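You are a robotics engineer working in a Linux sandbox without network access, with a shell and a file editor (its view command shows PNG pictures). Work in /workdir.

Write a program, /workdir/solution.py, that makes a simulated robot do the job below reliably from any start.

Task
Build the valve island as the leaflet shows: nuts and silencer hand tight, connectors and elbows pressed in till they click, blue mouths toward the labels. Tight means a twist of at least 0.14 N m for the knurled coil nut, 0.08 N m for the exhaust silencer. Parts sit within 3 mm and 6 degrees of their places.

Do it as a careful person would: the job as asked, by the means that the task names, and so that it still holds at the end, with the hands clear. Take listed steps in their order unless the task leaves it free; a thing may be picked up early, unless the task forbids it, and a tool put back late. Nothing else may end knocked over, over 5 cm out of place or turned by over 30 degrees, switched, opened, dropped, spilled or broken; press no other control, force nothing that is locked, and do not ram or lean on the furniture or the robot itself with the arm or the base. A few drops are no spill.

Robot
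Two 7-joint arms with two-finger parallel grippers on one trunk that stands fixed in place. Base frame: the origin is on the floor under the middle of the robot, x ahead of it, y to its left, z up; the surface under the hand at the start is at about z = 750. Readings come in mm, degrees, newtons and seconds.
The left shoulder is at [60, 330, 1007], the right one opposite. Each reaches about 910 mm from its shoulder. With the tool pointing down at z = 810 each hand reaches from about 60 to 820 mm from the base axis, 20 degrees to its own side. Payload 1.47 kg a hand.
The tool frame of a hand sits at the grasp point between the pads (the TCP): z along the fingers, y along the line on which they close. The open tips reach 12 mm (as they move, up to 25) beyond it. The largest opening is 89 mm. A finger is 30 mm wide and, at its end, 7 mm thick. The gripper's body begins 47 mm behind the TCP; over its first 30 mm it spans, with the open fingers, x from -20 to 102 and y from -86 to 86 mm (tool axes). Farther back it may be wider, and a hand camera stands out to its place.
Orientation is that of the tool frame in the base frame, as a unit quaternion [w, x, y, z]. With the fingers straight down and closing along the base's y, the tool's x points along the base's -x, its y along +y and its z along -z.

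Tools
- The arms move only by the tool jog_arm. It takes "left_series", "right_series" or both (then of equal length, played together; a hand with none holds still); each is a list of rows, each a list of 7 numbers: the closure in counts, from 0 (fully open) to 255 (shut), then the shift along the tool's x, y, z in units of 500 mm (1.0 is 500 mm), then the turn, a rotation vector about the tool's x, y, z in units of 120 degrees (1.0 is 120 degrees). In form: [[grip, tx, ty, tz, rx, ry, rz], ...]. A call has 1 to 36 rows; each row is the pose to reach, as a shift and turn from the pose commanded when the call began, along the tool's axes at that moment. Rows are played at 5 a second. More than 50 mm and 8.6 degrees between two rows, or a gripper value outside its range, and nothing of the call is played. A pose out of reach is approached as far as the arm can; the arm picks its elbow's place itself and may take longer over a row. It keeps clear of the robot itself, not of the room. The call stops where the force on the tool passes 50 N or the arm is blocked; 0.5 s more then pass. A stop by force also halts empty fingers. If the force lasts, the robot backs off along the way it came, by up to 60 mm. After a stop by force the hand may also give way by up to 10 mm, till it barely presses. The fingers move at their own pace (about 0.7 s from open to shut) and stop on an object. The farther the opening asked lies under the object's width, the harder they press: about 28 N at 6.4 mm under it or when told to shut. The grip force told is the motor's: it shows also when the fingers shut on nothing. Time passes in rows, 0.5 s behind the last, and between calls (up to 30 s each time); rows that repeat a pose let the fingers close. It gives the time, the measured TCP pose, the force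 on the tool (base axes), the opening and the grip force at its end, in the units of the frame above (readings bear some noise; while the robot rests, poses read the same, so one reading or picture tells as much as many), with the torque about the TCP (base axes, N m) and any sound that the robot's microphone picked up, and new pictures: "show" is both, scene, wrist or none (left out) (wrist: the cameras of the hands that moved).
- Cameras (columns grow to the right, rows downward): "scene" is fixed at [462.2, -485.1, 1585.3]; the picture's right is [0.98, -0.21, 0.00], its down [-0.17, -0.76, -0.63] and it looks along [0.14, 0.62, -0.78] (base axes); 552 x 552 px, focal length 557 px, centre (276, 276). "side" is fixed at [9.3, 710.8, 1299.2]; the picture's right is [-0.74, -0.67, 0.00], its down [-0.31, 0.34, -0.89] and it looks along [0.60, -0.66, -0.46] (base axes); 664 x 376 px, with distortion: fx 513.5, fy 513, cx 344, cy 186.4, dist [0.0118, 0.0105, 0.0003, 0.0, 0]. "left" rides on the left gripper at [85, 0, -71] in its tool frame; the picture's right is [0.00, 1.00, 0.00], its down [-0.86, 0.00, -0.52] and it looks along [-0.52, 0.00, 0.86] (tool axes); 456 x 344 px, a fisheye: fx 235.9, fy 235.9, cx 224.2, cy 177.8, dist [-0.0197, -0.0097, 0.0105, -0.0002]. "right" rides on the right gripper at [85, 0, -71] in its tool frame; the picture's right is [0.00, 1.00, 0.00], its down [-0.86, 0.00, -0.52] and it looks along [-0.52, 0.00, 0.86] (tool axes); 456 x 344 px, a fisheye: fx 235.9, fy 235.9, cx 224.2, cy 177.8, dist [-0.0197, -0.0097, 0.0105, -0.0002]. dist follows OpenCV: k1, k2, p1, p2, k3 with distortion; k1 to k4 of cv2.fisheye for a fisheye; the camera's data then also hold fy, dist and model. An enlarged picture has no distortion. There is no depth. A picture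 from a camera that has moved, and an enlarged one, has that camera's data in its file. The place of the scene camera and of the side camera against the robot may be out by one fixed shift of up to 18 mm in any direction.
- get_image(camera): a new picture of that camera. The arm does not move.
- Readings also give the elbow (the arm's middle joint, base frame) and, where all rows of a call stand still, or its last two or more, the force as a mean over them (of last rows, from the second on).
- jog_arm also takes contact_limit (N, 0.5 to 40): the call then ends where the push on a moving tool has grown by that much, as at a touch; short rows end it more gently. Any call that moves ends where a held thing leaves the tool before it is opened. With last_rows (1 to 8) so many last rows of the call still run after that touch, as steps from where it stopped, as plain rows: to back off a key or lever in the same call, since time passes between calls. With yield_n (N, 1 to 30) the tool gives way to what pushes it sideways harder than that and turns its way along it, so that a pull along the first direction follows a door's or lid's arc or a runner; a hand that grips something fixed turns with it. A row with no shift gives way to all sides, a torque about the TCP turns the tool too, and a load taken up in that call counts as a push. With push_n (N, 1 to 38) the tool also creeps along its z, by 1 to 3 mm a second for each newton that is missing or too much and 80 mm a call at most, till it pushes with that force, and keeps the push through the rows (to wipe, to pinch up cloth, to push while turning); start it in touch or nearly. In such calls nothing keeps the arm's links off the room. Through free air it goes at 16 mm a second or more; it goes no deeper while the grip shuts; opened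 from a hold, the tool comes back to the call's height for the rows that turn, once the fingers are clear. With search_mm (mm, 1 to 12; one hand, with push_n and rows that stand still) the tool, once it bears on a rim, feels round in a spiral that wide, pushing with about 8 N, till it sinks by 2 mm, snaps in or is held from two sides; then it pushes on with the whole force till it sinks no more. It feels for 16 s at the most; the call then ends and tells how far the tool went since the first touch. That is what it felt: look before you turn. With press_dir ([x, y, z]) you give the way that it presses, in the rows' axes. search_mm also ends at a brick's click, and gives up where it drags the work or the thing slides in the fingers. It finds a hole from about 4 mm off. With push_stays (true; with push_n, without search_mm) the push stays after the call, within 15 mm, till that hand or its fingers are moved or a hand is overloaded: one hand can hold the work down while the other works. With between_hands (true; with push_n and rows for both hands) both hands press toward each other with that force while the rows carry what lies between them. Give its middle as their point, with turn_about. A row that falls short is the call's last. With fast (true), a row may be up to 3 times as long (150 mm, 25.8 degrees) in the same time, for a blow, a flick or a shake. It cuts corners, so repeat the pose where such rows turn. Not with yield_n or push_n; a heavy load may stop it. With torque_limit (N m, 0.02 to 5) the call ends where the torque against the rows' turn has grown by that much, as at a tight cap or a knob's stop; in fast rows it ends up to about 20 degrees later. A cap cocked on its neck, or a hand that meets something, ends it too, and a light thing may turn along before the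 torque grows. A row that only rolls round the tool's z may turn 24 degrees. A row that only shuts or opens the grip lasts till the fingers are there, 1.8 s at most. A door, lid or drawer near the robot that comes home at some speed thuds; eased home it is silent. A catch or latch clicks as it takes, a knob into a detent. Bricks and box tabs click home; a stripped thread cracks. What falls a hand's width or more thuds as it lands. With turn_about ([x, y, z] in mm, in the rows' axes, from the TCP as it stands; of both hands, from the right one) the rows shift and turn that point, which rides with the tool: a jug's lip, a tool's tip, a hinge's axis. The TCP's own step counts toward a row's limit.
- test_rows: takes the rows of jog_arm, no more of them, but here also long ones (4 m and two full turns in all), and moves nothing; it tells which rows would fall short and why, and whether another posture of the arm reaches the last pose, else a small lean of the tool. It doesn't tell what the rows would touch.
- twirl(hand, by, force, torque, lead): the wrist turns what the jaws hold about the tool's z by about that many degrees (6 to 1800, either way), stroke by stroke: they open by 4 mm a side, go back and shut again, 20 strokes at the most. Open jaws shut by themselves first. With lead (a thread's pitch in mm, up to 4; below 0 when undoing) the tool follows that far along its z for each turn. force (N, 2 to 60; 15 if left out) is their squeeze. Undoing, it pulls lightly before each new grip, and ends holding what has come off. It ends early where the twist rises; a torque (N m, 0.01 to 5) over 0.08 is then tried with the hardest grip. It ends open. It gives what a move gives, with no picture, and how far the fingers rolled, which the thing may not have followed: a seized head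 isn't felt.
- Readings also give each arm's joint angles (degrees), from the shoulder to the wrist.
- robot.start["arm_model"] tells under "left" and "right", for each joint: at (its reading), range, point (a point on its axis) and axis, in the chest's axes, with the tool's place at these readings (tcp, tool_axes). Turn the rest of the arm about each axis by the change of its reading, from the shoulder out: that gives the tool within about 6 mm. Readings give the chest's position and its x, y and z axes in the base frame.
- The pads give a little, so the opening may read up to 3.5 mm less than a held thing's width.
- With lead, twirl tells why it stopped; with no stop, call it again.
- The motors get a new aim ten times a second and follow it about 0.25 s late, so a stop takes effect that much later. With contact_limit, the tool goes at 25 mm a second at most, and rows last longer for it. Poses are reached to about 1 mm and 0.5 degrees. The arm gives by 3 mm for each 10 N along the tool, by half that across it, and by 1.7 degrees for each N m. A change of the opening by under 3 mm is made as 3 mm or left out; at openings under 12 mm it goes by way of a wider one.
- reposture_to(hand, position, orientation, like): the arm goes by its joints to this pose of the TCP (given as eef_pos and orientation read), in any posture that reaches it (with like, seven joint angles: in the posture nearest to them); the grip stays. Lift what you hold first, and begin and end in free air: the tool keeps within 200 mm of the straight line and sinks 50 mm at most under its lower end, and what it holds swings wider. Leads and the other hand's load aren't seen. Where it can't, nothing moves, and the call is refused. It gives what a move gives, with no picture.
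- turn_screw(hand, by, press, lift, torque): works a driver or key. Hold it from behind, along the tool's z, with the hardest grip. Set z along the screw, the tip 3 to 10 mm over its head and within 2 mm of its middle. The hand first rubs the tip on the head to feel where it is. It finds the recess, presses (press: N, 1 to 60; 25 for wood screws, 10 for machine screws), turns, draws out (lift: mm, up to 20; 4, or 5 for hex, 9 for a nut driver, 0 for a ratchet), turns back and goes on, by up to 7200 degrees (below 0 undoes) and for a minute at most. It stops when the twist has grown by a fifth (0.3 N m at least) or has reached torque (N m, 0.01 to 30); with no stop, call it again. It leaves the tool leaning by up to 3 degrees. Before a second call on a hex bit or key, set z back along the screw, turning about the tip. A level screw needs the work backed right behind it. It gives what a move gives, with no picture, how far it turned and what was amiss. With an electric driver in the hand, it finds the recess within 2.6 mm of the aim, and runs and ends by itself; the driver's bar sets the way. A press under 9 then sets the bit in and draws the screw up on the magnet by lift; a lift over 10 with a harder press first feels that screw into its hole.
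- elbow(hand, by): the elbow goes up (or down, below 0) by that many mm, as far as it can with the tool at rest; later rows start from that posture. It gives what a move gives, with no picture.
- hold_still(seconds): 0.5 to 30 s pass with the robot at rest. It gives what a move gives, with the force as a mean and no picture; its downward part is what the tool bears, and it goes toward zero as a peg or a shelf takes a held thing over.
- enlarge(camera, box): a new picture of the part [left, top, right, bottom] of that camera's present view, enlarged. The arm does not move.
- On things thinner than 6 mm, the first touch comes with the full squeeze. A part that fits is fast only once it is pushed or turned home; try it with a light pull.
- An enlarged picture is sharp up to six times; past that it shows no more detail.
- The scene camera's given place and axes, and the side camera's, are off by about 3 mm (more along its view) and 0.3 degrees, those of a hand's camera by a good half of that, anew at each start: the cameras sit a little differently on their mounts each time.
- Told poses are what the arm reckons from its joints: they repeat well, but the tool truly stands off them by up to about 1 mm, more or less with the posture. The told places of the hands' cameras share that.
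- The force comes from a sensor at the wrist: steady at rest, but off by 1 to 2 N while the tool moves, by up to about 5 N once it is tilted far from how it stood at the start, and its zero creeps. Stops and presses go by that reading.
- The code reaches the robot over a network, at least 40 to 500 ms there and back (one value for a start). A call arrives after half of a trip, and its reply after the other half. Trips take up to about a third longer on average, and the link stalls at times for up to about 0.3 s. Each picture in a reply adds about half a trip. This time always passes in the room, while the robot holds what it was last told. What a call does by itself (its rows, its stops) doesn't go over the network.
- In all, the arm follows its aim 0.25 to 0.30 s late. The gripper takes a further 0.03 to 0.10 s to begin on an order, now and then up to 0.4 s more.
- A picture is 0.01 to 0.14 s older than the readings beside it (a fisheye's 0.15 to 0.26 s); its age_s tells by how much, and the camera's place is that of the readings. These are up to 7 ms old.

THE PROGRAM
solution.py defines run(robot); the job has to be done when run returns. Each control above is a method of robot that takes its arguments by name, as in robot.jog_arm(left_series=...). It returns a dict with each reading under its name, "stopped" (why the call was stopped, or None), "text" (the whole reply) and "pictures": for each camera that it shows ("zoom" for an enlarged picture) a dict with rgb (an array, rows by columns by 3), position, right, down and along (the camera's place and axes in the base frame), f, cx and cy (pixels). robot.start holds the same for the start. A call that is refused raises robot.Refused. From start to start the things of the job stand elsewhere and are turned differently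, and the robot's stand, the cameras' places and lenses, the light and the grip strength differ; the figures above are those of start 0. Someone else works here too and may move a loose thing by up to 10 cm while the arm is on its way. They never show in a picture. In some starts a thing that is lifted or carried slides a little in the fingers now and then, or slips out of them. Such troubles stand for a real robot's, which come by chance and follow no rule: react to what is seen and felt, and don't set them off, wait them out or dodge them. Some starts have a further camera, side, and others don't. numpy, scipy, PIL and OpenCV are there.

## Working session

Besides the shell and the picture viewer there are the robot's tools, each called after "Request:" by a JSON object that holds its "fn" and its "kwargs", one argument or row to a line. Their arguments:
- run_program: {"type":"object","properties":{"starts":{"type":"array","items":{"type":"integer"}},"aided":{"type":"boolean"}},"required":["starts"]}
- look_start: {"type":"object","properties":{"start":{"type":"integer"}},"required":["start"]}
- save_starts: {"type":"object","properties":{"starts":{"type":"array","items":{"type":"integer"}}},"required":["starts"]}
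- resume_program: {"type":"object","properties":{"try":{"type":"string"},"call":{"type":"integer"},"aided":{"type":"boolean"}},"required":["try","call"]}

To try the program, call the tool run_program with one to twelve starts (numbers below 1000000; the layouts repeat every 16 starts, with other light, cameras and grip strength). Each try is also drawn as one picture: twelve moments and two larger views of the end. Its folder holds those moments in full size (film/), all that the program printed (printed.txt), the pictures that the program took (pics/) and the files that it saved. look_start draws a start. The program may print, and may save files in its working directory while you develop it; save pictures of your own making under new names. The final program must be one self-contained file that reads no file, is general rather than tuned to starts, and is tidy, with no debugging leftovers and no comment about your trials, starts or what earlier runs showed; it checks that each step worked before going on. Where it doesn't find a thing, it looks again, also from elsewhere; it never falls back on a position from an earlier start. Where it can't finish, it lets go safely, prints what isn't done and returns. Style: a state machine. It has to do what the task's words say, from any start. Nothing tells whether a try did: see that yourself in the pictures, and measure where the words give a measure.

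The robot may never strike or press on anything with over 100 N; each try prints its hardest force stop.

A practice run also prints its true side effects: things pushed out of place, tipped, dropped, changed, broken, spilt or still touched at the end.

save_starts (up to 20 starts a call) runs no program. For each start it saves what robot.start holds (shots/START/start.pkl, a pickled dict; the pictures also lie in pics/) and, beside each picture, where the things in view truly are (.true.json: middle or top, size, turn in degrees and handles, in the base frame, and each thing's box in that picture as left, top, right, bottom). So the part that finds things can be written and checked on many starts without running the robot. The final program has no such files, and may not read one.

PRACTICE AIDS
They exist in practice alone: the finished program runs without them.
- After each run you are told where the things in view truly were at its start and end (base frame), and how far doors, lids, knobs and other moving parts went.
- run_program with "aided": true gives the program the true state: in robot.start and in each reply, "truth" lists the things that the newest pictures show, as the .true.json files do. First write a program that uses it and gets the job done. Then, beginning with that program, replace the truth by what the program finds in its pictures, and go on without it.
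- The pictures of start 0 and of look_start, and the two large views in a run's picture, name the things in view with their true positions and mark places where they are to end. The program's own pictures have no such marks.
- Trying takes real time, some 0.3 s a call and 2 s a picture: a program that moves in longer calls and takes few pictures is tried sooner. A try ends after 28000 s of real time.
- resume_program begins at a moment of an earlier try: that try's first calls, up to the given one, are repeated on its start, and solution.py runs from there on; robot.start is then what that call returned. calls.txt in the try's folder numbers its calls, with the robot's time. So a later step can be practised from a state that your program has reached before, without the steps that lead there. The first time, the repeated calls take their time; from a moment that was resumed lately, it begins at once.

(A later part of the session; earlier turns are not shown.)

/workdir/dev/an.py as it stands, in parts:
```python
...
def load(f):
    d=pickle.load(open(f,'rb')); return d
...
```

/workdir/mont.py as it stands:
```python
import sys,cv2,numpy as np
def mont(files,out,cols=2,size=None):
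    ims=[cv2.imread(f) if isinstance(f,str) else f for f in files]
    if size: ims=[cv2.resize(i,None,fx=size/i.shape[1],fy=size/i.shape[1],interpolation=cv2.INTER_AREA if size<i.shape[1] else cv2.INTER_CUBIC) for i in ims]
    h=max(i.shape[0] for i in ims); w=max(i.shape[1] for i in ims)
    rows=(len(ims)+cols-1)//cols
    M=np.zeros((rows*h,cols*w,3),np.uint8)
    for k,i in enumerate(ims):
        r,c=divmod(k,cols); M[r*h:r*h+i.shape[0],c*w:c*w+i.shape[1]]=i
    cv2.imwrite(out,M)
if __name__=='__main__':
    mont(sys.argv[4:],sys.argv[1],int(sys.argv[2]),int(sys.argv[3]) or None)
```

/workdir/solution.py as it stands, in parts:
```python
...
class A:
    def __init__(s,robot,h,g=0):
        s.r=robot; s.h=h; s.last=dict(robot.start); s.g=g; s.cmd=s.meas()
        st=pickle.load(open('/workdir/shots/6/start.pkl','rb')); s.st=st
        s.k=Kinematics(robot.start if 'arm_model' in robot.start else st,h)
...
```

```bash
cd /workdir; cp src/a_geo.py dev/a_geo_old.py; cat > src/a_geo.py <<'E'
"""Builds the valve island: coils, nuts, silencer, connectors and elbows, in the leaflet's order.

Lengths are in mm, angles in degrees, forces in N. A pose is a 4 x 4 matrix.
"""
from dataclasses import dataclass, field
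from itertools import product

import cv2
import numpy as np
from scipy.optimize import least_squares
from scipy.spatial import ConvexHull
from scipy.spatial.transform import Rotation

# ------------------------------------------------------------------------------------------ frames

X, Y, Z = np.eye(3)
TABLE = 750.0


def shift(x=0.0, y=0.0, z=0.0):
    frame = np.eye(4)
    frame[:3, 3] = x, y, z
    return frame


def turn(vector):
    frame = np.eye(4)
    frame[:3, :3] = cv2.Rodrigues(np.radians(np.asarray(vector, float)))[0]
    return frame


def frame_of(x, y, z, origin=(0, 0, 0)):
    frame = shift(*origin)
    frame[:3, :3] = Rotation.from_matrix(np.c_[x, y, z]).as_matrix()
    return frame


def turn_vector(frame):
    return Rotation.from_matrix(frame[..., :3, :3]).as_rotvec(degrees=True)


def carry(frame, points):
    """Points given in the frame, in the frame's parent; a stack of frames gives a stack of results."""
    origin = frame[:3, 3] if frame.ndim == 2 else frame[..., None, :3, 3]
    return np.asarray(points, float) @ np.swapaxes(frame[..., :3, :3], -1, -2) + origin


def norm(vectors):
    return np.linalg.norm(vectors, axis=-1)


inv = np.linalg.inv
DOWN = turn(180 * Y)


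class Kinematics:
    """Forward and inverse kinematics of one arm, for many postures at once."""

    def __init__(self, start, hand):
        model = start["arm_model"][hand]
        chest = frame_of(*start["chest axes"], start["chest position"])
        self.at = np.array(model["at"])
        self.low, self.high = np.array(model["range"]).T
        self.points = carry(chest, model["point"])
        self.axes = np.array(model["axis"]) @ chest[:3, :3].T
        self.axes /= norm(self.axes)[:, None]
        self.tool = chest @ frame_of(*model["tool_axes"], model["tcp"])
        self.twist = np.zeros((7, 4, 4))
        self.twist[:, :3, :3] = np.cross(self.axes[:, None], -np.eye(3))
        self.twist[:, :3, 3] = np.cross(self.points, self.axes)

    def forward(self, joints):
        """The tool's poses, and the points and axes of the seven joints."""
        angle = np.radians(np.atleast_2d(joints) - self.at)[..., None, None]
        links = np.eye(4) + np.sin(angle) * self.twist + (1 - np.cos(angle)) * (self.twist @ self.twist)
        for k in range(1, 7):
            links[:, k] = links[:, k - 1] @ links[:, k]
        axes = (links[..., :3, :3] @ self.axes[..., None])[..., 0]
        points = (links[..., :3, :3] @ self.points[..., None])[..., 0] + links[..., :3, 3]
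        return links[:, 6] @ self.tool, points, axes

    def inverse(self, poses, seeds, steps=24):
        """Postures for the tool's poses, drawn toward an upright elbow, and whether each gets there."""
        joints = np.array(seeds, float)
        for step in range(steps + 1):
            tool, points, axes = self.forward(joints)
            error = np.c_[(poses[:, :3, 3] - tool[:, :3, 3]) / 300, np.radians(turn_vector(poses @ inv(tool)))]
            if step == steps:
                return joints, norm(error) < 2e-3
            columns = np.concatenate([np.cross(axes, tool[:, None, :3, 3] - points) / 300, axes], 2)
            rows = np.swapaxes(columns, 1, 2)
            wish = np.zeros_like(joints)
            if step < steps - 5:
                wish[:, 2] = -0.3 * np.radians(joints[:, 2])
            rest = error[..., None] - rows @ wish[..., None]
            move = wish + (columns @ np.linalg.solve(rows @ columns + 1e-3 * np.eye(6), rest))[..., 0]
            joints += np.degrees(move * np.minimum(1, 0.6 / (abs(move).max(1, keepdims=True) + 1e-9)))
            joints[:, ::2] = (joints[:, ::2] + 180) % 360 - 180
E
cat > dev/d1.py <<'E'
import pickle
def run(robot):
    st=robot.start; K={h:Kinematics(st,h) for h in('left','right')}; last=dict(st); out=[]
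    def pose(h):
        w,x,y,z=last[h+'_orientation']; T=shift(*last[h+'_eef_pos']); T[:3,:3]=Rotation.from_quat([x,y,z,w]).as_matrix(); return T
    def go(h,T):
        seeds=np.array([[a,0,0,100,0,70,c] for a in(0,40) for c in(-120,0,120)],float)
        q,ok=K[h].inverse(np.repeat(T[None],len(seeds),0),seeds); ok&=((q>K[h].low+3)&(q<K[h].high-3)).all(1)
        if not ok.any(): print('no ik',h,T[:3,3],q.round()); return False
        q0=np.array(last[h+'_joint angles']); q=q[ok]; like=q[np.argmin(abs(q-q0).sum(1))]
        n=int(abs(like-q0).max()//140)+1
        for i in range(1,n+1):
            q=q0+(like-q0)*i/n; M=K[h].forward(q)[0][0]; x,y,z,w=Rotation.from_matrix(M[:3,:3]).as_quat()
            last.update(robot.reposture_to(hand=h,position=M[:3,3].tolist(),orientation=[w,x,y,z],like=q.tolist()))
        return True
    def zoom(h,box,name):
        r=robot.enlarge(camera=h,box=box); last.update(r); out.append(dict(name=name,hand=h,tool=pose(h),box=box,pic=r['pictures']['zoom'],truth=r.get('truth'),joints=last[h+'_joint angles']))
    park=lambda s: shift(300,450*s,1020)@turn(-40*s*Z*0)@DOWN
    go('right',park(-1))
    for h,s in(('left',1),('right',-1)):
        for i,(x,z,lean) in enumerate(((330,1050,0),(560,1050,0),(650,1080,20))):
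            if go(h,shift(x,240*s,z)@turn(-lean*Y)@DOWN):
                zoom(h,[48,0,244,196],f's{i}a'); zoom(h,[204,0,400,196],f's{i}b')
        for yaw in(60,180,300):
            R=turn(yaw*Z)@DOWN; T=shift(555,50,782)@R@shift(-35,0,-190)
            if go(h,T): zoom(h,[124,0,324,200],f'm{yaw}')
        go(h,park(s))
    pickle.dump(out,open('data.pkl','wb')); print(last['time'])
E
cat src/a_geo.py dev/d1.py > solution.py; python3 - <<'E'
import sys,pickle,numpy as np
exec(open('/workdir/src/a_geo.py').read())
st=pickle.load(open('/workdir/shots/6/start.pkl','rb'))
np.set_printoptions(precision=1,suppress=True,linewidth=170)
for h,s in(('left',1),('right',-1)):
    K=Kinematics(st,h)
    for T in [shift(300,450*s,1020)@DOWN]+[shift(x,240*s,z)@turn(-l*Y)@DOWN for x,z,l in((330,1050,0),(560,1050,0),(650,1080,20))]+[shift(555,50,782)@turn(y*Z)@DOWN@shift(-35,0,-190) for y in(60,180,300)]:
        seeds=np.array([[a,0,0,100,0,70,c] for a in(0,40) for c in(-120,0,120)],float)
        q,ok=K.inverse(np.repeat(T[None],len(seeds),0),seeds); print(h,T[:3,3],ok.sum(),q[ok][:1])
E
```

```text
left [ 300.  450. 1020.] 6 [[-21.3 -42.5  -3.9 143.9  -2.7  78.6 156.4]]
left [ 330.  240. 1050.] 6 [[  16.5  -38.6    1.4  136.8    0.9   81.8 -162.5]]
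left [ 560.  240. 1050.] 6 [[   9.9    5.6    0.3   96.7   -0.    77.8 -169.8]]
left [ 650.  240. 1080.] 6 [[   9.5    7.6    0.3   95.9   -4.    56.9 -168.6]]
left [572.5  80.3 972. ] 6 [[ 25.5  19.2   0.6  91.3  -0.2  69.4 -93.9]]
left [520.  50. 972.] 6 [[ 30.4  12.9   1.  100.   -0.2  67.1  31.5]]
left [572.5  19.7 972. ] 6 [[ 30.5  25.4   0.9  82.3  -0.4  72.3 151.5]]
right [ 300. -450. 1020.] 6 [[-21.3 -42.5  -3.9 143.8  -2.7  78.6 156.4]]
right [ 330. -240. 1050.] 6 [[  16.5  -38.5    1.4  136.7    0.9   81.8 -162.6]]
right [ 560. -240. 1050.] 6 [[  10.     5.6    0.3   96.6   -0.    77.8 -169.8]]
right [ 650. -240. 1080.] 6 [[   9.5    7.6    0.3   95.8   -4.    56.9 -168.6]]
right [572.5  80.3 972. ] 6 [[ 38.2  40.5   0.9  58.5  -0.6  81.  158.9]]
right [520.  50. 972.] 6 [[38.7 24.9  1.1 83.  -0.5 72.  39.8]]
right [572.5  19.7 972. ] 6 [[ 33.7  30.4   0.8  74.7  -0.4  74.9 -85.5]]
```

Request:
{"fn": "run_program", "kwargs": {
  "starts": [0,2,4,5,7,8,9,10,11,12,13,14],
  "aided": true
}}

```text
start 0: the program ran to its end; ended at 63 s after 40 calls; force stops 0; side effects: none; picture: runs/025_start0/film.png
truly, at the start (base frame, mm): valve coil middle [671.0, 461.0, 765.0], turned 94.0 degrees; valve coil middle [722.0, 268.0, 765.0], turned -139.0 degrees; valve coil middle [426.0, 273.0, 765.0], turned 159.0 degrees; valve coil middle [732.0, 150.0, 765.0], turned 128.0 degrees; knurled coil nut middle [708.0, 362.0, 756.0], turned 56.0 degrees; knurled coil nut middle [506.0, 284.0, 756.0], turned 112.0 degrees; knurled coil nut middle [571.0, 400.0, 756.0], turned -64.0 degrees; knurled coil nut middle [775.0, 356.0, 756.0], turned -43.0 degrees; coil connector middle [459.0, 109.0, 761.0], turned -14.0 degrees; coil connector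 middle [808.0, -161.0, 761.0], turned -31.0 degrees; coil connector middle [588.0, -63.0, 761.0], turned -158.0 degrees; coil connector middle [668.0, -83.0, 761.0], turned -165.0 degrees; air elbow middle [522.0, -215.0, 757.0], turned 4.0 degrees; air elbow middle [803.0, 131.0, 757.0], turned 22.0 degrees; air elbow middle [597.0, -198.0, 757.0], turned 107.0 degrees; air elbow middle [576.0, -127.0, 757.0], turned -45.0 degrees
truly, at the end (base frame, mm): valve coil middle [671.0, 461.0, 765.0], turned 94.0 degrees; valve coil middle [722.0, 268.0, 765.0], turned -139.0 degrees; valve coil middle [426.0, 273.0, 765.0], turned 159.0 degrees; valve coil middle [732.0, 150.0, 765.0], turned 128.0 degrees; knurled coil nut middle [708.0, 362.0, 756.0], turned 56.0 degrees; knurled coil nut middle [506.0, 284.0, 756.0], turned 112.0 degrees; knurled coil nut middle [571.0, 400.0, 756.0], turned -64.0 degrees; knurled coil nut middle [775.0, 356.0, 756.0], turned -43.0 degrees; coil connector middle [459.0, 109.0, 761.0], turned -14.0 degrees; coil connector middle [808.0, -161.0, 761.0], turned -31.0 degrees; coil connector middle [588.0, -63.0, 761.0], turned -158.0 degrees; coil connector middle [668.0, -83.0, 761.0], turned -165.0 degrees; air elbow middle [522.0, -215.0, 757.0], turned 4.0 degrees; air elbow middle [803.0, 131.0, 757.0], turned 22.0 degrees; air elbow middle [597.0, -198.0, 757.0], turned 107.0 degrees; air elbow middle [576.0, -127.0, 757.0], turned -45.0 degrees
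62.7

start 2: the program ran to its end; ended at 73 s after 40 calls; force stops 0; side effects: none; picture: runs/025_start2/film.png
truly, at the start (base frame, mm): valve coil middle [277.0, 152.0, 765.0], turned -48.0 degrees; valve coil middle [445.0, 259.0, 765.0], turned -174.0 degrees; valve coil middle [615.0, 291.0, 765.0], turned 5.0 degrees; valve coil middle [549.0, 364.0, 765.0], turned -9.0 degrees; knurled coil nut middle [396.0, 174.0, 756.0], turned 155.0 degrees; knurled coil nut middle [364.0, 52.0, 756.0], turned 35.0 degrees; knurled coil nut middle [470.0, -141.0, 756.0], turned -129.0 degrees; knurled coil nut middle [666.0, 169.0, 756.0], turned 119.0 degrees; coil connector middle [678.0, 2.0, 761.0], turned -86.0 degrees; coil connector middle [253.0, -144.0, 761.0], turned -24.0 degrees; coil connector middle [546.0, -300.0, 761.0], turned -124.0 degrees; coil connector middle [665.0, -235.0, 761.0], turned 6.0 degrees; air elbow middle [668.0, 227.0, 757.0], turned -10.0 degrees; air elbow middle [620.0, -336.0, 757.0], turned 104.0 degrees; air elbow middle [384.0, -213.0, 757.0], turned -45.0 degrees; air elbow middle [521.0, -202.0, 757.0], turned 130.0 degrees
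truly, at the end (base frame, mm): valve coil middle [277.0, 152.0, 765.0], turned -48.0 degrees; valve coil middle [445.0, 259.0, 765.0], turned -174.0 degrees; valve coil middle [615.0, 291.0, 765.0], turned 5.0 degrees; valve coil middle [549.0, 364.0, 765.0], turned -9.0 degrees; knurled coil nut middle [396.0, 174.0, 756.0], turned 155.0 degrees; knurled coil nut middle [364.0, 52.0, 756.0], turned 35.0 degrees; knurled coil nut middle [470.0, -141.0, 756.0], turned -129.0 degrees; knurled coil nut middle [666.0, 169.0, 756.0], turned 119.0 degrees; coil connector middle [678.0, 2.0, 761.0], turned -86.0 degrees; coil connector middle [253.0, -144.0, 761.0], turned -24.0 degrees; coil connector middle [546.0, -300.0, 761.0], turned -124.0 degrees; coil connector middle [665.0, -235.0, 761.0], turned 6.0 degrees; air elbow middle [668.0, 227.0, 757.0], turned -10.0 degrees; air elbow middle [620.0, -336.0, 757.0], turned 104.0 degrees; air elbow middle [384.0, -213.0, 757.0], turned -45.0 degrees; air elbow middle [521.0, -202.0, 757.0], turned 130.0 degrees
73.0

start 4: the program ran to its end; ended at 65 s after 40 calls; force stops 0; side effects: none; picture: runs/025_start4/film.png
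truly, at the start (base frame, mm): valve coil middle [339.0, 291.0, 765.0], turned -178.0 degrees; valve coil middle [480.0, 317.0, 765.0], turned 54.0 degrees; valve coil middle [599.0, 399.0, 765.0], turned 120.0 degrees; valve coil middle [392.0, 439.0, 765.0], turned 157.0 degrees; knurled coil nut middle [625.0, 187.0, 756.0], turned -97.0 degrees; knurled coil nut middle [688.0, -96.0, 756.0], turned -154.0 degrees; knurled coil nut middle [584.0, -76.0, 756.0], turned 74.0 degrees; knurled coil nut middle [646.0, 136.0, 756.0], turned -134.0 degrees; coil connector middle [460.0, -151.0, 761.0], turned 81.0 degrees; coil connector middle [703.0, 28.0, 761.0], turned 69.0 degrees; coil connector middle [408.0, 161.0, 761.0], turned 24.0 degrees; coil connector middle [359.0, 78.0, 761.0], turned 134.0 degrees; air elbow middle [701.0, -187.0, 757.0], turned -110.0 degrees; air elbow middle [616.0, 300.0, 757.0], turned -33.0 degrees; air elbow middle [554.0, -278.0, 757.0], turned 109.0 degrees; air elbow middle [413.0, -92.0, 757.0], turned 88.0 degrees
truly, at the end (base frame, mm): valve coil middle [339.0, 291.0, 765.0], turned -178.0 degrees; valve coil middle [480.0, 317.0, 765.0], turned 54.0 degrees; valve coil middle [599.0, 399.0, 765.0], turned 120.0 degrees; valve coil middle [392.0, 439.0, 765.0], turned 157.0 degrees; knurled coil nut middle [625.0, 187.0, 756.0], turned -97.0 degrees; knurled coil nut middle [688.0, -96.0, 756.0], turned -154.0 degrees; knurled coil nut middle [584.0, -76.0, 756.0], turned 74.0 degrees; knurled coil nut middle [646.0, 136.0, 756.0], turned -134.0 degrees; coil connector middle [460.0, -151.0, 761.0], turned 81.0 degrees; coil connector middle [703.0, 28.0, 761.0], turned 69.0 degrees; coil connector middle [408.0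, 161.0, 761.0], turned 24.0 degrees; coil connector middle [359.0, 78.0, 761.0], turned 134.0 degrees; air elbow middle [701.0, -187.0, 757.0], turned -110.0 degrees; air elbow middle [616.0, 300.0, 757.0], turned -33.0 degrees; air elbow middle [554.0, -278.0, 757.0], turned 109.0 degrees; air elbow middle [413.0, -92.0, 757.0], turned 88.0 degrees
65.1

start 5: the program ran to its end; ended at 76 s after 40 calls; force stops 0; side effects: none; picture: runs/025_start5/film.png
truly, at the start (base frame, mm): valve coil middle [389.0, 166.0, 765.0], turned 57.0 degrees; valve coil middle [659.0, 245.0, 765.0], turned 148.0 degrees; valve coil middle [494.0, 256.0, 765.0], turned -95.0 degrees; valve coil middle [676.0, -55.0, 765.0], turned 162.0 degrees; knurled coil nut middle [404.0, 68.0, 756.0], turned -51.0 degrees; knurled coil nut middle [513.0, -164.0, 756.0], turned -70.0 degrees; knurled coil nut middle [538.0, 331.0, 756.0], turned -106.0 degrees; knurled coil nut middle [367.0, 268.0, 756.0], turned 15.0 degrees; coil connector middle [475.0, -327.0, 761.0], turned 161.0 degrees; coil connector middle [560.0, -198.0, 761.0], turned -83.0 degrees; coil connector middle [422.0, -178.0, 761.0], turned -159.0 degrees; coil connector middle [696.0, -174.0, 761.0], turned -145.0 degrees; air elbow middle [655.0, -337.0, 757.0], turned 82.0 degrees; air elbow middle [387.0, -245.0, 757.0], turned -51.0 degrees; air elbow middle [670.0, 77.0, 757.0], turned 81.0 degrees; air elbow middle [472.0, -251.0, 757.0], turned 68.0 degrees
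truly, at the end (base frame, mm): valve coil middle [389.0, 166.0, 765.0], turned 57.0 degrees; valve coil middle [659.0, 245.0, 765.0], turned 148.0 degrees; valve coil middle [494.0, 256.0, 765.0], turned -95.0 degrees; valve coil middle [676.0, -55.0, 765.0], turned 162.0 degrees; knurled coil nut middle [404.0, 68.0, 756.0], turned -51.0 degrees; knurled coil nut middle [513.0, -164.0, 756.0], turned -70.0 degrees; knurled coil nut middle [538.0, 331.0, 756.0], turned -106.0 degrees; knurled coil nut middle [367.0, 268.0, 756.0], turned 15.0 degrees; coil connector middle [475.0, -327.0, 761.0], turned 161.0 degrees; coil connector middle [560.0, -198.0, 761.0], turned -83.0 degrees; coil connector middle [422.0, -178.0, 761.0], turned -159.0 degrees; coil connector middle [696.0, -174.0, 761.0], turned -145.0 degrees; air elbow middle [655.0, -337.0, 757.0], turned 82.0 degrees; air elbow middle [387.0, -245.0, 757.0], turned -51.0 degrees; air elbow middle [670.0, 77.0, 757.0], turned 81.0 degrees; air elbow middle [472.0, -251.0, 757.0], turned 68.0 degrees
75.6

start 7: the program ran to its end; ended at 59 s after 40 calls; force stops 0; side effects: none; picture: runs/025_start7/film.png
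truly, at the start (base frame, mm): valve coil middle [470.0, 239.0, 765.0], turned -169.0 degrees; valve coil middle [436.0, 136.0, 765.0], turned -157.0 degrees; valve coil middle [582.0, 233.0, 765.0], turned -169.0 degrees; valve coil middle [633.0, 149.0, 765.0], turned -17.0 degrees; knurled coil nut middle [430.0, -14.0, 756.0], turned 2.0 degrees; knurled coil nut middle [758.0, 54.0, 756.0], turned 5.0 degrees; knurled coil nut middle [535.0, 281.0, 756.0], turned -152.0 degrees; knurled coil nut middle [606.0, 345.0, 756.0], turned 33.0 degrees; coil connector middle [725.0, -272.0, 761.0], turned -129.0 degrees; coil connector middle [451.0, -289.0, 761.0], turned -136.0 degrees; coil connector middle [684.0, -389.0, 761.0], turned 115.0 degrees; coil connector middle [759.0, -219.0, 761.0], turned -80.0 degrees; air elbow middle [757.0, -130.0, 757.0], turned 142.0 degrees; air elbow middle [541.0, -268.0, 757.0], turned -60.0 degrees; air elbow middle [639.0, 79.0, 759.0], turned 8.0 degrees; air elbow middle [421.0, 55.0, 757.0], turned -142.0 degrees
truly, at the end (base frame, mm): valve coil middle [470.0, 239.0, 765.0], turned -169.0 degrees; valve coil middle [436.0, 136.0, 765.0], turned -157.0 degrees; valve coil middle [582.0, 233.0, 765.0], turned -169.0 degrees; valve coil middle [633.0, 149.0, 765.0], turned -17.0 degrees; knurled coil nut middle [430.0, -14.0, 756.0], turned 2.0 degrees; knurled coil nut middle [758.0, 54.0, 756.0], turned 5.0 degrees; knurled coil nut middle [535.0, 281.0, 756.0], turned -152.0 degrees; knurled coil nut middle [606.0, 345.0, 756.0], turned 33.0 degrees; coil connector middle [725.0, -272.0, 761.0], turned -129.0 degrees; coil connector middle [451.0, -289.0, 761.0], turned -136.0 degrees; coil connector middle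 [684.0, -389.0, 761.0], turned 115.0 degrees; coil connector middle [759.0, -219.0, 761.0], turned -80.0 degrees; air elbow middle [757.0, -130.0, 757.0], turned 142.0 degrees; air elbow middle [541.0, -268.0, 757.0], turned -60.0 degrees; air elbow middle [639.0, 79.0, 759.0], turned 8.0 degrees; air elbow middle [421.0, 55.0, 757.0], turned -142.0 degrees
58.5

start 8: the program ran to its end; ended at 73 s after 40 calls; force stops 0; side effects: none; picture: runs/025_start8/film.png
truly, at the start (base frame, mm): valve coil middle [353.0, -30.0, 765.0], turned -76.0 degrees; valve coil middle [494.0, 202.0, 765.0], turned 93.0 degrees; valve coil middle [664.0, 249.0, 765.0], turned -159.0 degrees; valve coil middle [399.0, 269.0, 765.0], turned 136.0 degrees; knurled coil nut middle [431.0, 85.0, 756.0], turned 18.0 degrees; knurled coil nut middle [373.0, -101.0, 756.0], turned 133.0 degrees; knurled coil nut middle [598.0, 94.0, 756.0], turned 126.0 degrees; knurled coil nut middle [367.0, 58.0, 756.0], turned -125.0 degrees; coil connector middle [528.0, -446.0, 761.0], turned -94.0 degrees; coil connector middle [350.0, -209.0, 761.0], turned 53.0 degrees; coil connector middle [673.0, -96.0, 761.0], turned 154.0 degrees; coil connector middle [768.0, -297.0, 761.0], turned 83.0 degrees; air elbow middle [677.0, -271.0, 757.0], turned -95.0 degrees; air elbow middle [666.0, -29.0, 757.0], turned -6.0 degrees; air elbow middle [531.0, -302.0, 757.0], turned 141.0 degrees; air elbow middle [308.0, -378.0, 757.0], turned -57.0 degrees
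truly, at the end (base frame, mm): valve coil middle [353.0, -30.0, 765.0], turned -76.0 degrees; valve coil middle [494.0, 202.0, 765.0], turned 93.0 degrees; valve coil middle [664.0, 249.0, 765.0], turned -159.0 degrees; valve coil middle [399.0, 269.0, 765.0], turned 136.0 degrees; knurled coil nut middle [431.0, 85.0, 756.0], turned 18.0 degrees; knurled coil nut middle [373.0, -101.0, 756.0], turned 133.0 degrees; knurled coil nut middle [598.0, 94.0, 756.0], turned 126.0 degrees; knurled coil nut middle [367.0, 58.0, 756.0], turned -125.0 degrees; coil connector middle [528.0, -446.0, 761.0], turned -94.0 degrees; coil connector middle [350.0, -209.0, 761.0], turned 53.0 degrees; coil connector middle [673.0, -96.0, 761.0], turned 154.0 degrees; coil connector middle [768.0, -297.0, 761.0], turned 83.0 degrees; air elbow middle [677.0, -271.0, 757.0], turned -95.0 degrees; air elbow middle [666.0, -29.0, 757.0], turned -6.0 degrees; air elbow middle [531.0, -302.0, 757.0], turned 141.0 degrees; air elbow middle [308.0, -378.0, 757.0], turned -57.0 degrees
73.2

start 9: the program ran to its end; ended at 67 s after 40 calls; force stops 0; side effects: none; picture: runs/025_start9/film.png
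truly, at the start (base frame, mm): valve coil middle [478.0, 214.0, 765.0], turned 164.0 degrees; valve coil middle [684.0, 69.0, 765.0], turned 60.0 degrees; valve coil middle [690.0, -7.0, 765.0], turned 93.0 degrees; valve coil middle [612.0, 305.0, 765.0], turned -46.0 degrees; knurled coil nut middle [558.0, -294.0, 756.0], turned -31.0 degrees; knurled coil nut middle [428.0, -239.0, 756.0], turned -142.0 degrees; knurled coil nut middle [738.0, -55.0, 756.0], turned 115.0 degrees; knurled coil nut middle [677.0, 153.0, 756.0], turned 41.0 degrees; coil connector middle [621.0, -265.0, 761.0], turned -23.0 degrees; coil connector middle [424.0, -4.0, 761.0], turned 12.0 degrees; coil connector middle [478.0, -289.0, 761.0], turned 1.0 degrees; coil connector middle [561.0, -449.0, 761.0], turned 97.0 degrees; air elbow middle [478.0, -153.0, 760.0], turned -148.0 degrees; air elbow middle [359.0, -259.0, 757.0], turned 50.0 degrees; air elbow middle [751.0, -341.0, 757.0], turned -139.0 degrees; air elbow middle [611.0, -342.0, 757.0], turned -156.0 degrees
truly, at the end (base frame, mm): valve coil middle [478.0, 214.0, 765.0], turned 164.0 degrees; valve coil middle [684.0, 69.0, 765.0], turned 60.0 degrees; valve coil middle [690.0, -7.0, 765.0], turned 93.0 degrees; valve coil middle [612.0, 305.0, 765.0], turned -46.0 degrees; knurled coil nut middle [558.0, -294.0, 756.0], turned -31.0 degrees; knurled coil nut middle [428.0, -239.0, 756.0], turned -142.0 degrees; knurled coil nut middle [738.0, -55.0, 756.0], turned 115.0 degrees; knurled coil nut middle [677.0, 153.0, 756.0], turned 41.0 degrees; coil connector middle [621.0, -265.0, 761.0], turned -23.0 degrees; coil connector middle [424.0, -4.0, 761.0], turned 12.0 degrees; coil connector middle [478.0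, -289.0, 761.0], turned 1.0 degrees; coil connector middle [561.0, -449.0, 761.0], turned 97.0 degrees; air elbow middle [478.0, -153.0, 760.0], turned -148.0 degrees; air elbow middle [359.0, -259.0, 757.0], turned 50.0 degrees; air elbow middle [751.0, -341.0, 757.0], turned -139.0 degrees; air elbow middle [611.0, -342.0, 757.0], turned -156.0 degrees
66.5

start 10: the program ran to its end; ended at 67 s after 40 calls; force stops 0; side effects: none; picture: runs/025_start10/film.png
truly, at the start (base frame, mm): valve coil middle [369.0, 92.0, 765.0], turned -103.0 degrees; valve coil middle [608.0, 240.0, 765.0], turned 74.0 degrees; valve coil middle [392.0, -21.0, 765.0], turned 170.0 degrees; valve coil middle [300.0, 156.0, 765.0], turned 65.0 degrees; knurled coil nut middle [435.0, 64.0, 756.0], turned -63.0 degrees; knurled coil nut middle [455.0, -44.0, 756.0], turned 32.0 degrees; knurled coil nut middle [652.0, 183.0, 756.0], turned -169.0 degrees; knurled coil nut middle [687.0, 112.0, 756.0], turned -25.0 degrees; coil connector middle [499.0, -189.0, 761.0], turned -135.0 degrees; coil connector middle [400.0, -173.0, 761.0], turned 118.0 degrees; coil connector middle [750.0, -63.0, 761.0], turned 86.0 degrees; coil connector middle [599.0, -343.0, 761.0], turned -96.0 degrees; air elbow middle [743.0, 44.0, 757.0], turned 170.0 degrees; air elbow middle [473.0, -269.0, 757.0], turned 84.0 degrees; air elbow middle [461.0, -124.0, 757.0], turned -149.0 degrees; air elbow middle [643.0, -184.0, 757.0], turned 164.0 degrees
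truly, at the end (base frame, mm): valve coil middle [369.0, 92.0, 765.0], turned -103.0 degrees; valve coil middle [608.0, 240.0, 765.0], turned 74.0 degrees; valve coil middle [392.0, -21.0, 765.0], turned 170.0 degrees; valve coil middle [300.0, 156.0, 765.0], turned 65.0 degrees; knurled coil nut middle [435.0, 64.0, 756.0], turned -63.0 degrees; knurled coil nut middle [455.0, -44.0, 756.0], turned 32.0 degrees; knurled coil nut middle [652.0, 183.0, 756.0], turned -169.0 degrees; knurled coil nut middle [687.0, 112.0, 756.0], turned -25.0 degrees; coil connector middle [499.0, -189.0, 761.0], turned -135.0 degrees; coil connector middle [400.0, -173.0, 761.0], turned 118.0 degrees; coil connector middle [750.0, -63.0, 761.0], turned 86.0 degrees; coil connector middle [599.0, -343.0, 761.0], turned -96.0 degrees; air elbow middle [743.0, 44.0, 757.0], turned 170.0 degrees; air elbow middle [473.0, -269.0, 757.0], turned 84.0 degrees; air elbow middle [461.0, -124.0, 757.0], turned -149.0 degrees; air elbow middle [643.0, -184.0, 757.0], turned 164.0 degrees
66.9

start 11: the program ran to its end; ended at 59 s after 40 calls; force stops 0; side effects: none; picture: runs/025_start11/film.png
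truly, at the start (base frame, mm): valve coil middle [637.0, 163.0, 765.0], turned 165.0 degrees; valve coil middle [731.0, 97.0, 765.0], turned 6.0 degrees; valve coil middle [753.0, 183.0, 765.0], turned 96.0 degrees; valve coil middle [443.0, 206.0, 765.0], turned 149.0 degrees; knurled coil nut middle [545.0, 83.0, 756.0], turned -113.0 degrees; knurled coil nut middle [643.0, 284.0, 756.0], turned 149.0 degrees; knurled coil nut middle [759.0, -71.0, 756.0], turned -161.0 degrees; knurled coil nut middle [575.0, 173.0, 756.0], turned 47.0 degrees; coil connector middle [665.0, -310.0, 761.0], turned 179.0 degrees; coil connector middle [476.0, -95.0, 761.0], turned -5.0 degrees; coil connector middle [675.0, -389.0, 761.0], turned 168.0 degrees; coil connector middle [427.0, -287.0, 761.0], turned 98.0 degrees; air elbow middle [438.0, -213.0, 757.0], turned -138.0 degrees; air elbow middle [747.0, -12.0, 757.0], turned 25.0 degrees; air elbow middle [609.0, -282.0, 757.0], turned 87.0 degrees; air elbow middle [508.0, -150.0, 757.0], turned -136.0 degrees
truly, at the end (base frame, mm): valve coil middle [637.0, 163.0, 765.0], turned 165.0 degrees; valve coil middle [731.0, 97.0, 765.0], turned 6.0 degrees; valve coil middle [753.0, 183.0, 765.0], turned 96.0 degrees; valve coil middle [443.0, 206.0, 765.0], turned 149.0 degrees; knurled coil nut middle [545.0, 83.0, 756.0], turned -113.0 degrees; knurled coil nut middle [643.0, 284.0, 756.0], turned 149.0 degrees; knurled coil nut middle [759.0, -71.0, 756.0], turned -161.0 degrees; knurled coil nut middle [575.0, 173.0, 756.0], turned 47.0 degrees; coil connector middle [665.0, -310.0, 761.0], turned 179.0 degrees; coil connector middle [476.0, -95.0, 761.0], turned -5.0 degrees; coil connector middle [675.0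, -389.0, 761.0], turned 168.0 degrees; coil connector middle [427.0, -287.0, 761.0], turned 98.0 degrees; air elbow middle [438.0, -213.0, 757.0], turned -138.0 degrees; air elbow middle [747.0, -12.0, 757.0], turned 25.0 degrees; air elbow middle [609.0, -282.0, 757.0], turned 87.0 degrees; air elbow middle [508.0, -150.0, 757.0], turned -136.0 degrees
58.9

start 12: the program ran to its end; ended at 61 s after 40 calls; force stops 0; side effects: none; picture: runs/025_start12/film.png
truly, at the start (base frame, mm): valve coil middle [710.0, 409.0, 765.0], turned -143.0 degrees; valve coil middle [429.0, 375.0, 765.0], turned -26.0 degrees; valve coil middle [575.0, 330.0, 765.0], turned 102.0 degrees; valve coil middle [421.0, 126.0, 765.0], turned 130.0 degrees; knurled coil nut middle [721.0, 135.0, 756.0], turned -154.0 degrees; knurled coil nut middle [511.0, -21.0, 756.0], turned -72.0 degrees; knurled coil nut middle [769.0, 245.0, 756.0], turned -119.0 degrees; knurled coil nut middle [736.0, 335.0, 756.0], turned -94.0 degrees; coil connector middle [641.0, -71.0, 761.0], turned 47.0 degrees; coil connector middle [618.0, -204.0, 761.0], turned 120.0 degrees; coil connector middle [538.0, -87.0, 761.0], turned 53.0 degrees; coil connector middle [430.0, 25.0, 761.0], turned -176.0 degrees; air elbow middle [679.0, -137.0, 757.0], turned 32.0 degrees; air elbow middle [500.0, 85.0, 757.0], turned 61.0 degrees; air elbow middle [505.0, 247.0, 757.0], turned 72.0 degrees; air elbow middle [724.0, 10.0, 776.0], turned -46.0 degrees
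truly, at the end (base frame, mm): valve coil middle [710.0, 409.0, 765.0], turned -143.0 degrees; valve coil middle [429.0, 375.0, 765.0], turned -26.0 degrees; valve coil middle [575.0, 330.0, 765.0], turned 102.0 degrees; valve coil middle [421.0, 126.0, 765.0], turned 130.0 degrees; knurled coil nut middle [721.0, 135.0, 756.0], turned -154.0 degrees; knurled coil nut middle [511.0, -21.0, 756.0], turned -72.0 degrees; knurled coil nut middle [769.0, 245.0, 756.0], turned -119.0 degrees; knurled coil nut middle [736.0, 335.0, 756.0], turned -94.0 degrees; coil connector middle [641.0, -71.0, 761.0], turned 47.0 degrees; coil connector middle [618.0, -204.0, 761.0], turned 120.0 degrees; coil connector middle [538.0, -87.0, 761.0], turned 53.0 degrees; coil connector middle [430.0, 25.0, 761.0], turned -176.0 degrees; air elbow middle [679.0, -137.0, 757.0], turned 32.0 degrees; air elbow middle [500.0, 85.0, 757.0], turned 61.0 degrees; air elbow middle [505.0, 247.0, 757.0], turned 72.0 degrees; air elbow middle [724.0, 10.0, 776.0], turned -46.0 degrees
60.8

start 13: the program ran to its end; ended at 65 s after 40 calls; force stops 0; side effects: none; picture: runs/025_start13/film.png
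truly, at the start (base frame, mm): valve coil middle [402.0, 143.0, 765.0], turned 126.0 degrees; valve coil middle [449.0, 309.0, 765.0], turned 148.0 degrees; valve coil middle [636.0, 331.0, 765.0], turned -169.0 degrees; valve coil middle [693.0, 219.0, 765.0], turned 5.0 degrees; knurled coil nut middle [561.0, -308.0, 756.0], turned 168.0 degrees; knurled coil nut middle [542.0, 206.0, 756.0], turned -52.0 degrees; knurled coil nut middle [671.0, -136.0, 756.0], turned -160.0 degrees; knurled coil nut middle [617.0, 22.0, 756.0], turned -95.0 degrees; coil connector middle [561.0, -174.0, 761.0], turned 63.0 degrees; coil connector middle [358.0, -88.0, 761.0], turned 108.0 degrees; coil connector middle [624.0, 118.0, 761.0], turned 161.0 degrees; coil connector middle [472.0, -282.0, 761.0], turned 158.0 degrees; air elbow middle [697.0, -52.0, 757.0], turned -137.0 degrees; air elbow middle [359.0, -15.0, 757.0], turned -125.0 degrees; air elbow middle [492.0, -219.0, 757.0], turned 102.0 degrees; air elbow middle [693.0, 102.0, 757.0], turned 63.0 degrees
truly, at the end (base frame, mm): valve coil middle [402.0, 143.0, 765.0], turned 126.0 degrees; valve coil middle [449.0, 309.0, 765.0], turned 148.0 degrees; valve coil middle [636.0, 331.0, 765.0], turned -169.0 degrees; valve coil middle [693.0, 219.0, 765.0], turned 5.0 degrees; knurled coil nut middle [561.0, -308.0, 756.0], turned 168.0 degrees; knurled coil nut middle [542.0, 206.0, 756.0], turned -52.0 degrees; knurled coil nut middle [671.0, -136.0, 756.0], turned -160.0 degrees; knurled coil nut middle [617.0, 22.0, 756.0], turned -95.0 degrees; coil connector middle [561.0, -174.0, 761.0], turned 63.0 degrees; coil connector middle [358.0, -88.0, 761.0], turned 108.0 degrees; coil connector middle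 [624.0, 118.0, 761.0], turned 161.0 degrees; coil connector middle [472.0, -282.0, 761.0], turned 158.0 degrees; air elbow middle [697.0, -52.0, 757.0], turned -137.0 degrees; air elbow middle [359.0, -15.0, 757.0], turned -125.0 degrees; air elbow middle [492.0, -219.0, 757.0], turned 102.0 degrees; air elbow middle [693.0, 102.0, 757.0], turned 63.0 degrees
64.7

start 14: the program ran to its end; ended at 61 s after 40 calls; force stops 0; side effects: none; picture: runs/025_start14/film.png
truly, at the start (base frame, mm): valve coil middle [621.0, 204.0, 765.0], turned 109.0 degrees; valve coil middle [512.0, 247.0, 765.0], turned 100.0 degrees; valve coil middle [730.0, -8.0, 765.0], turned 161.0 degrees; valve coil middle [478.0, 185.0, 765.0], turned 64.0 degrees; knurled coil nut middle [561.0, 326.0, 756.0], turned 39.0 degrees; knurled coil nut middle [371.0, 146.0, 756.0], turned -38.0 degrees; knurled coil nut middle [675.0, 99.0, 756.0], turned -78.0 degrees; knurled coil nut middle [637.0, 21.0, 756.0], turned 120.0 degrees; coil connector middle [670.0, -65.0, 761.0], turned 142.0 degrees; coil connector middle [541.0, -230.0, 761.0], turned -73.0 degrees; coil connector middle [673.0, -125.0, 761.0], turned 56.0 degrees; coil connector middle [400.0, -53.0, 761.0], turned 106.0 degrees; air elbow middle [724.0, -197.0, 757.0], turned 131.0 degrees; air elbow middle [455.0, -231.0, 757.0], turned -122.0 degrees; air elbow middle [368.0, 39.0, 757.0], turned -141.0 degrees; air elbow middle [585.0, -100.0, 759.0], turned 15.0 degrees
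truly, at the end (base frame, mm): valve coil middle [621.0, 204.0, 765.0], turned 109.0 degrees; valve coil middle [512.0, 247.0, 765.0], turned 100.0 degrees; valve coil middle [730.0, -8.0, 765.0], turned 161.0 degrees; valve coil middle [478.0, 185.0, 765.0], turned 64.0 degrees; knurled coil nut middle [561.0, 326.0, 756.0], turned 39.0 degrees; knurled coil nut middle [371.0, 146.0, 756.0], turned -38.0 degrees; knurled coil nut middle [675.0, 99.0, 756.0], turned -78.0 degrees; knurled coil nut middle [637.0, 21.0, 756.0], turned 120.0 degrees; coil connector middle [670.0, -65.0, 761.0], turned 142.0 degrees; coil connector middle [541.0, -230.0, 761.0], turned -73.0 degrees; coil connector middle [673.0, -125.0, 761.0], turned 56.0 degrees; coil connector middle [400.0, -53.0, 761.0], turned 106.0 degrees; air elbow middle [724.0, -197.0, 757.0], turned 131.0 degrees; air elbow middle [455.0, -231.0, 757.0], turned -122.0 degrees; air elbow middle [368.0, 39.0, 757.0], turned -141.0 degrees; air elbow middle [585.0, -100.0, 759.0], turned 15.0 degrees
61.3
```

```bash
cd /workdir; python3 - <<'E'
import pickle,cv2,numpy as np
from mont import mont
D=pickle.load(open('runs/025_start0/data.pkl','rb'))
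for d in D[:4]+D[6:7]: p=d['pic']; print(d['name'],d['box'],p['rgb'].shape,p['f'],p['cx'],p['cy'],p['position'])
print([t for t in D[0]['truth']][:2])
mont([d['pic']['rgb'][...,::-1] for d in D],'tmp/m.png',6,300)
E
```

```text
s0a [48, 0, 244, 196] (456, 456, 3) 317.8 421.4 424.8 [ 245.   240.1 1120.6]
s0b [204, 0, 400, 196] (456, 456, 3) 318.2 35.1 424.7 [ 245.   240.1 1120.6]
s1a [48, 0, 244, 196] (456, 456, 3) 317.8 421.4 424.8 [ 475.1  239.7 1120.1]
s1b [204, 0, 400, 196] (456, 456, 3) 318.2 35.1 424.7 [ 475.3  239.8 1120.3]
m60 [124, 0, 324, 200] (456, 456, 3) 385.3 228.3 411.1 [ 530.7    6.5 1042.7]
[{'name': 'valve coil', 'centre': [671.0, 461.0, 765.0], 'size': [22.0, 60.0, 30.0], 'yaw': 94.0, 'tilt': 0, 'foot_top_z': [750.0, 780.0]}, {'name': 'valve coil', 'centre': [722.0, 268.0, 765.0], 'size': [22.0, 60.0, 30.0], 'yaw': -139.0, 'tilt': 0, 'foot_top_z': [750.0, 780.0]}]
```

View /workdir/tmp/m.png

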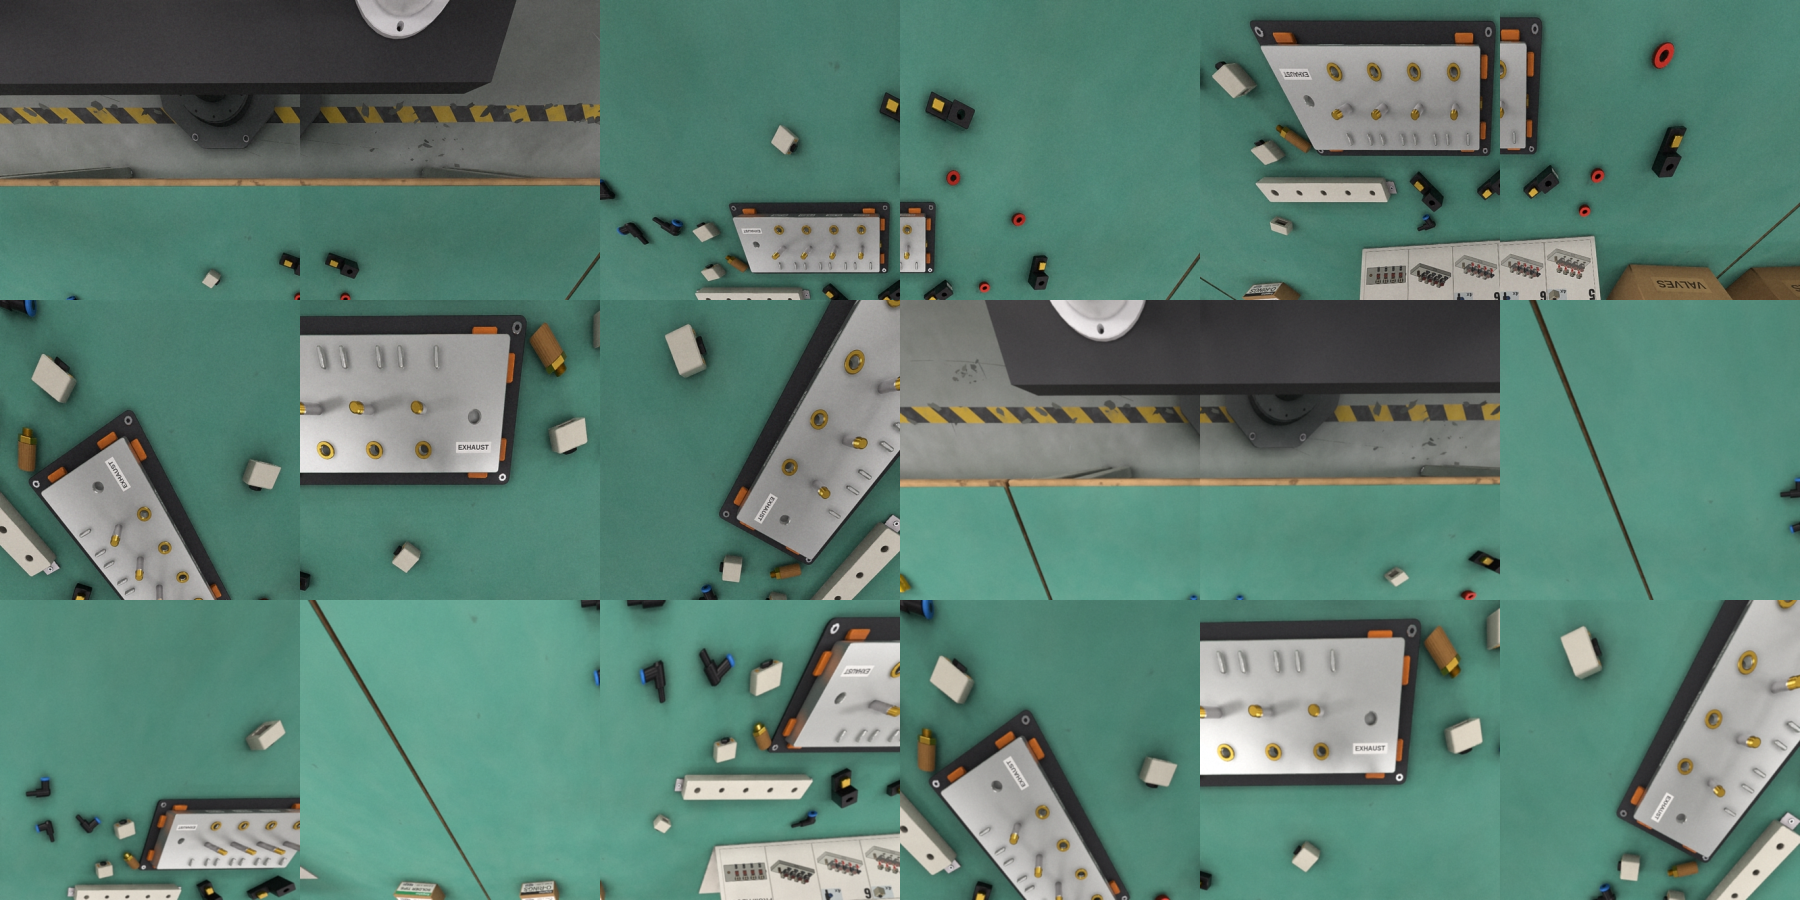

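```bash
cd /workdir; python3 - <<'E'
import pickle,cv2,numpy as np,glob
from mont import mont
ims=[]
for s in [2,4,5,7,8,9,10,11,12,13,14,0]:
    D=pickle.load(open(f'runs/025_start{s}/data.pkl','rb'))
    ims+=[D[4]['pic']['rgb'][...,::-1],D[14]['pic']['rgb'][...,::-1]]
mont(ims,'tmp/m.png',6,310)
E
```

```text
(no output)
```

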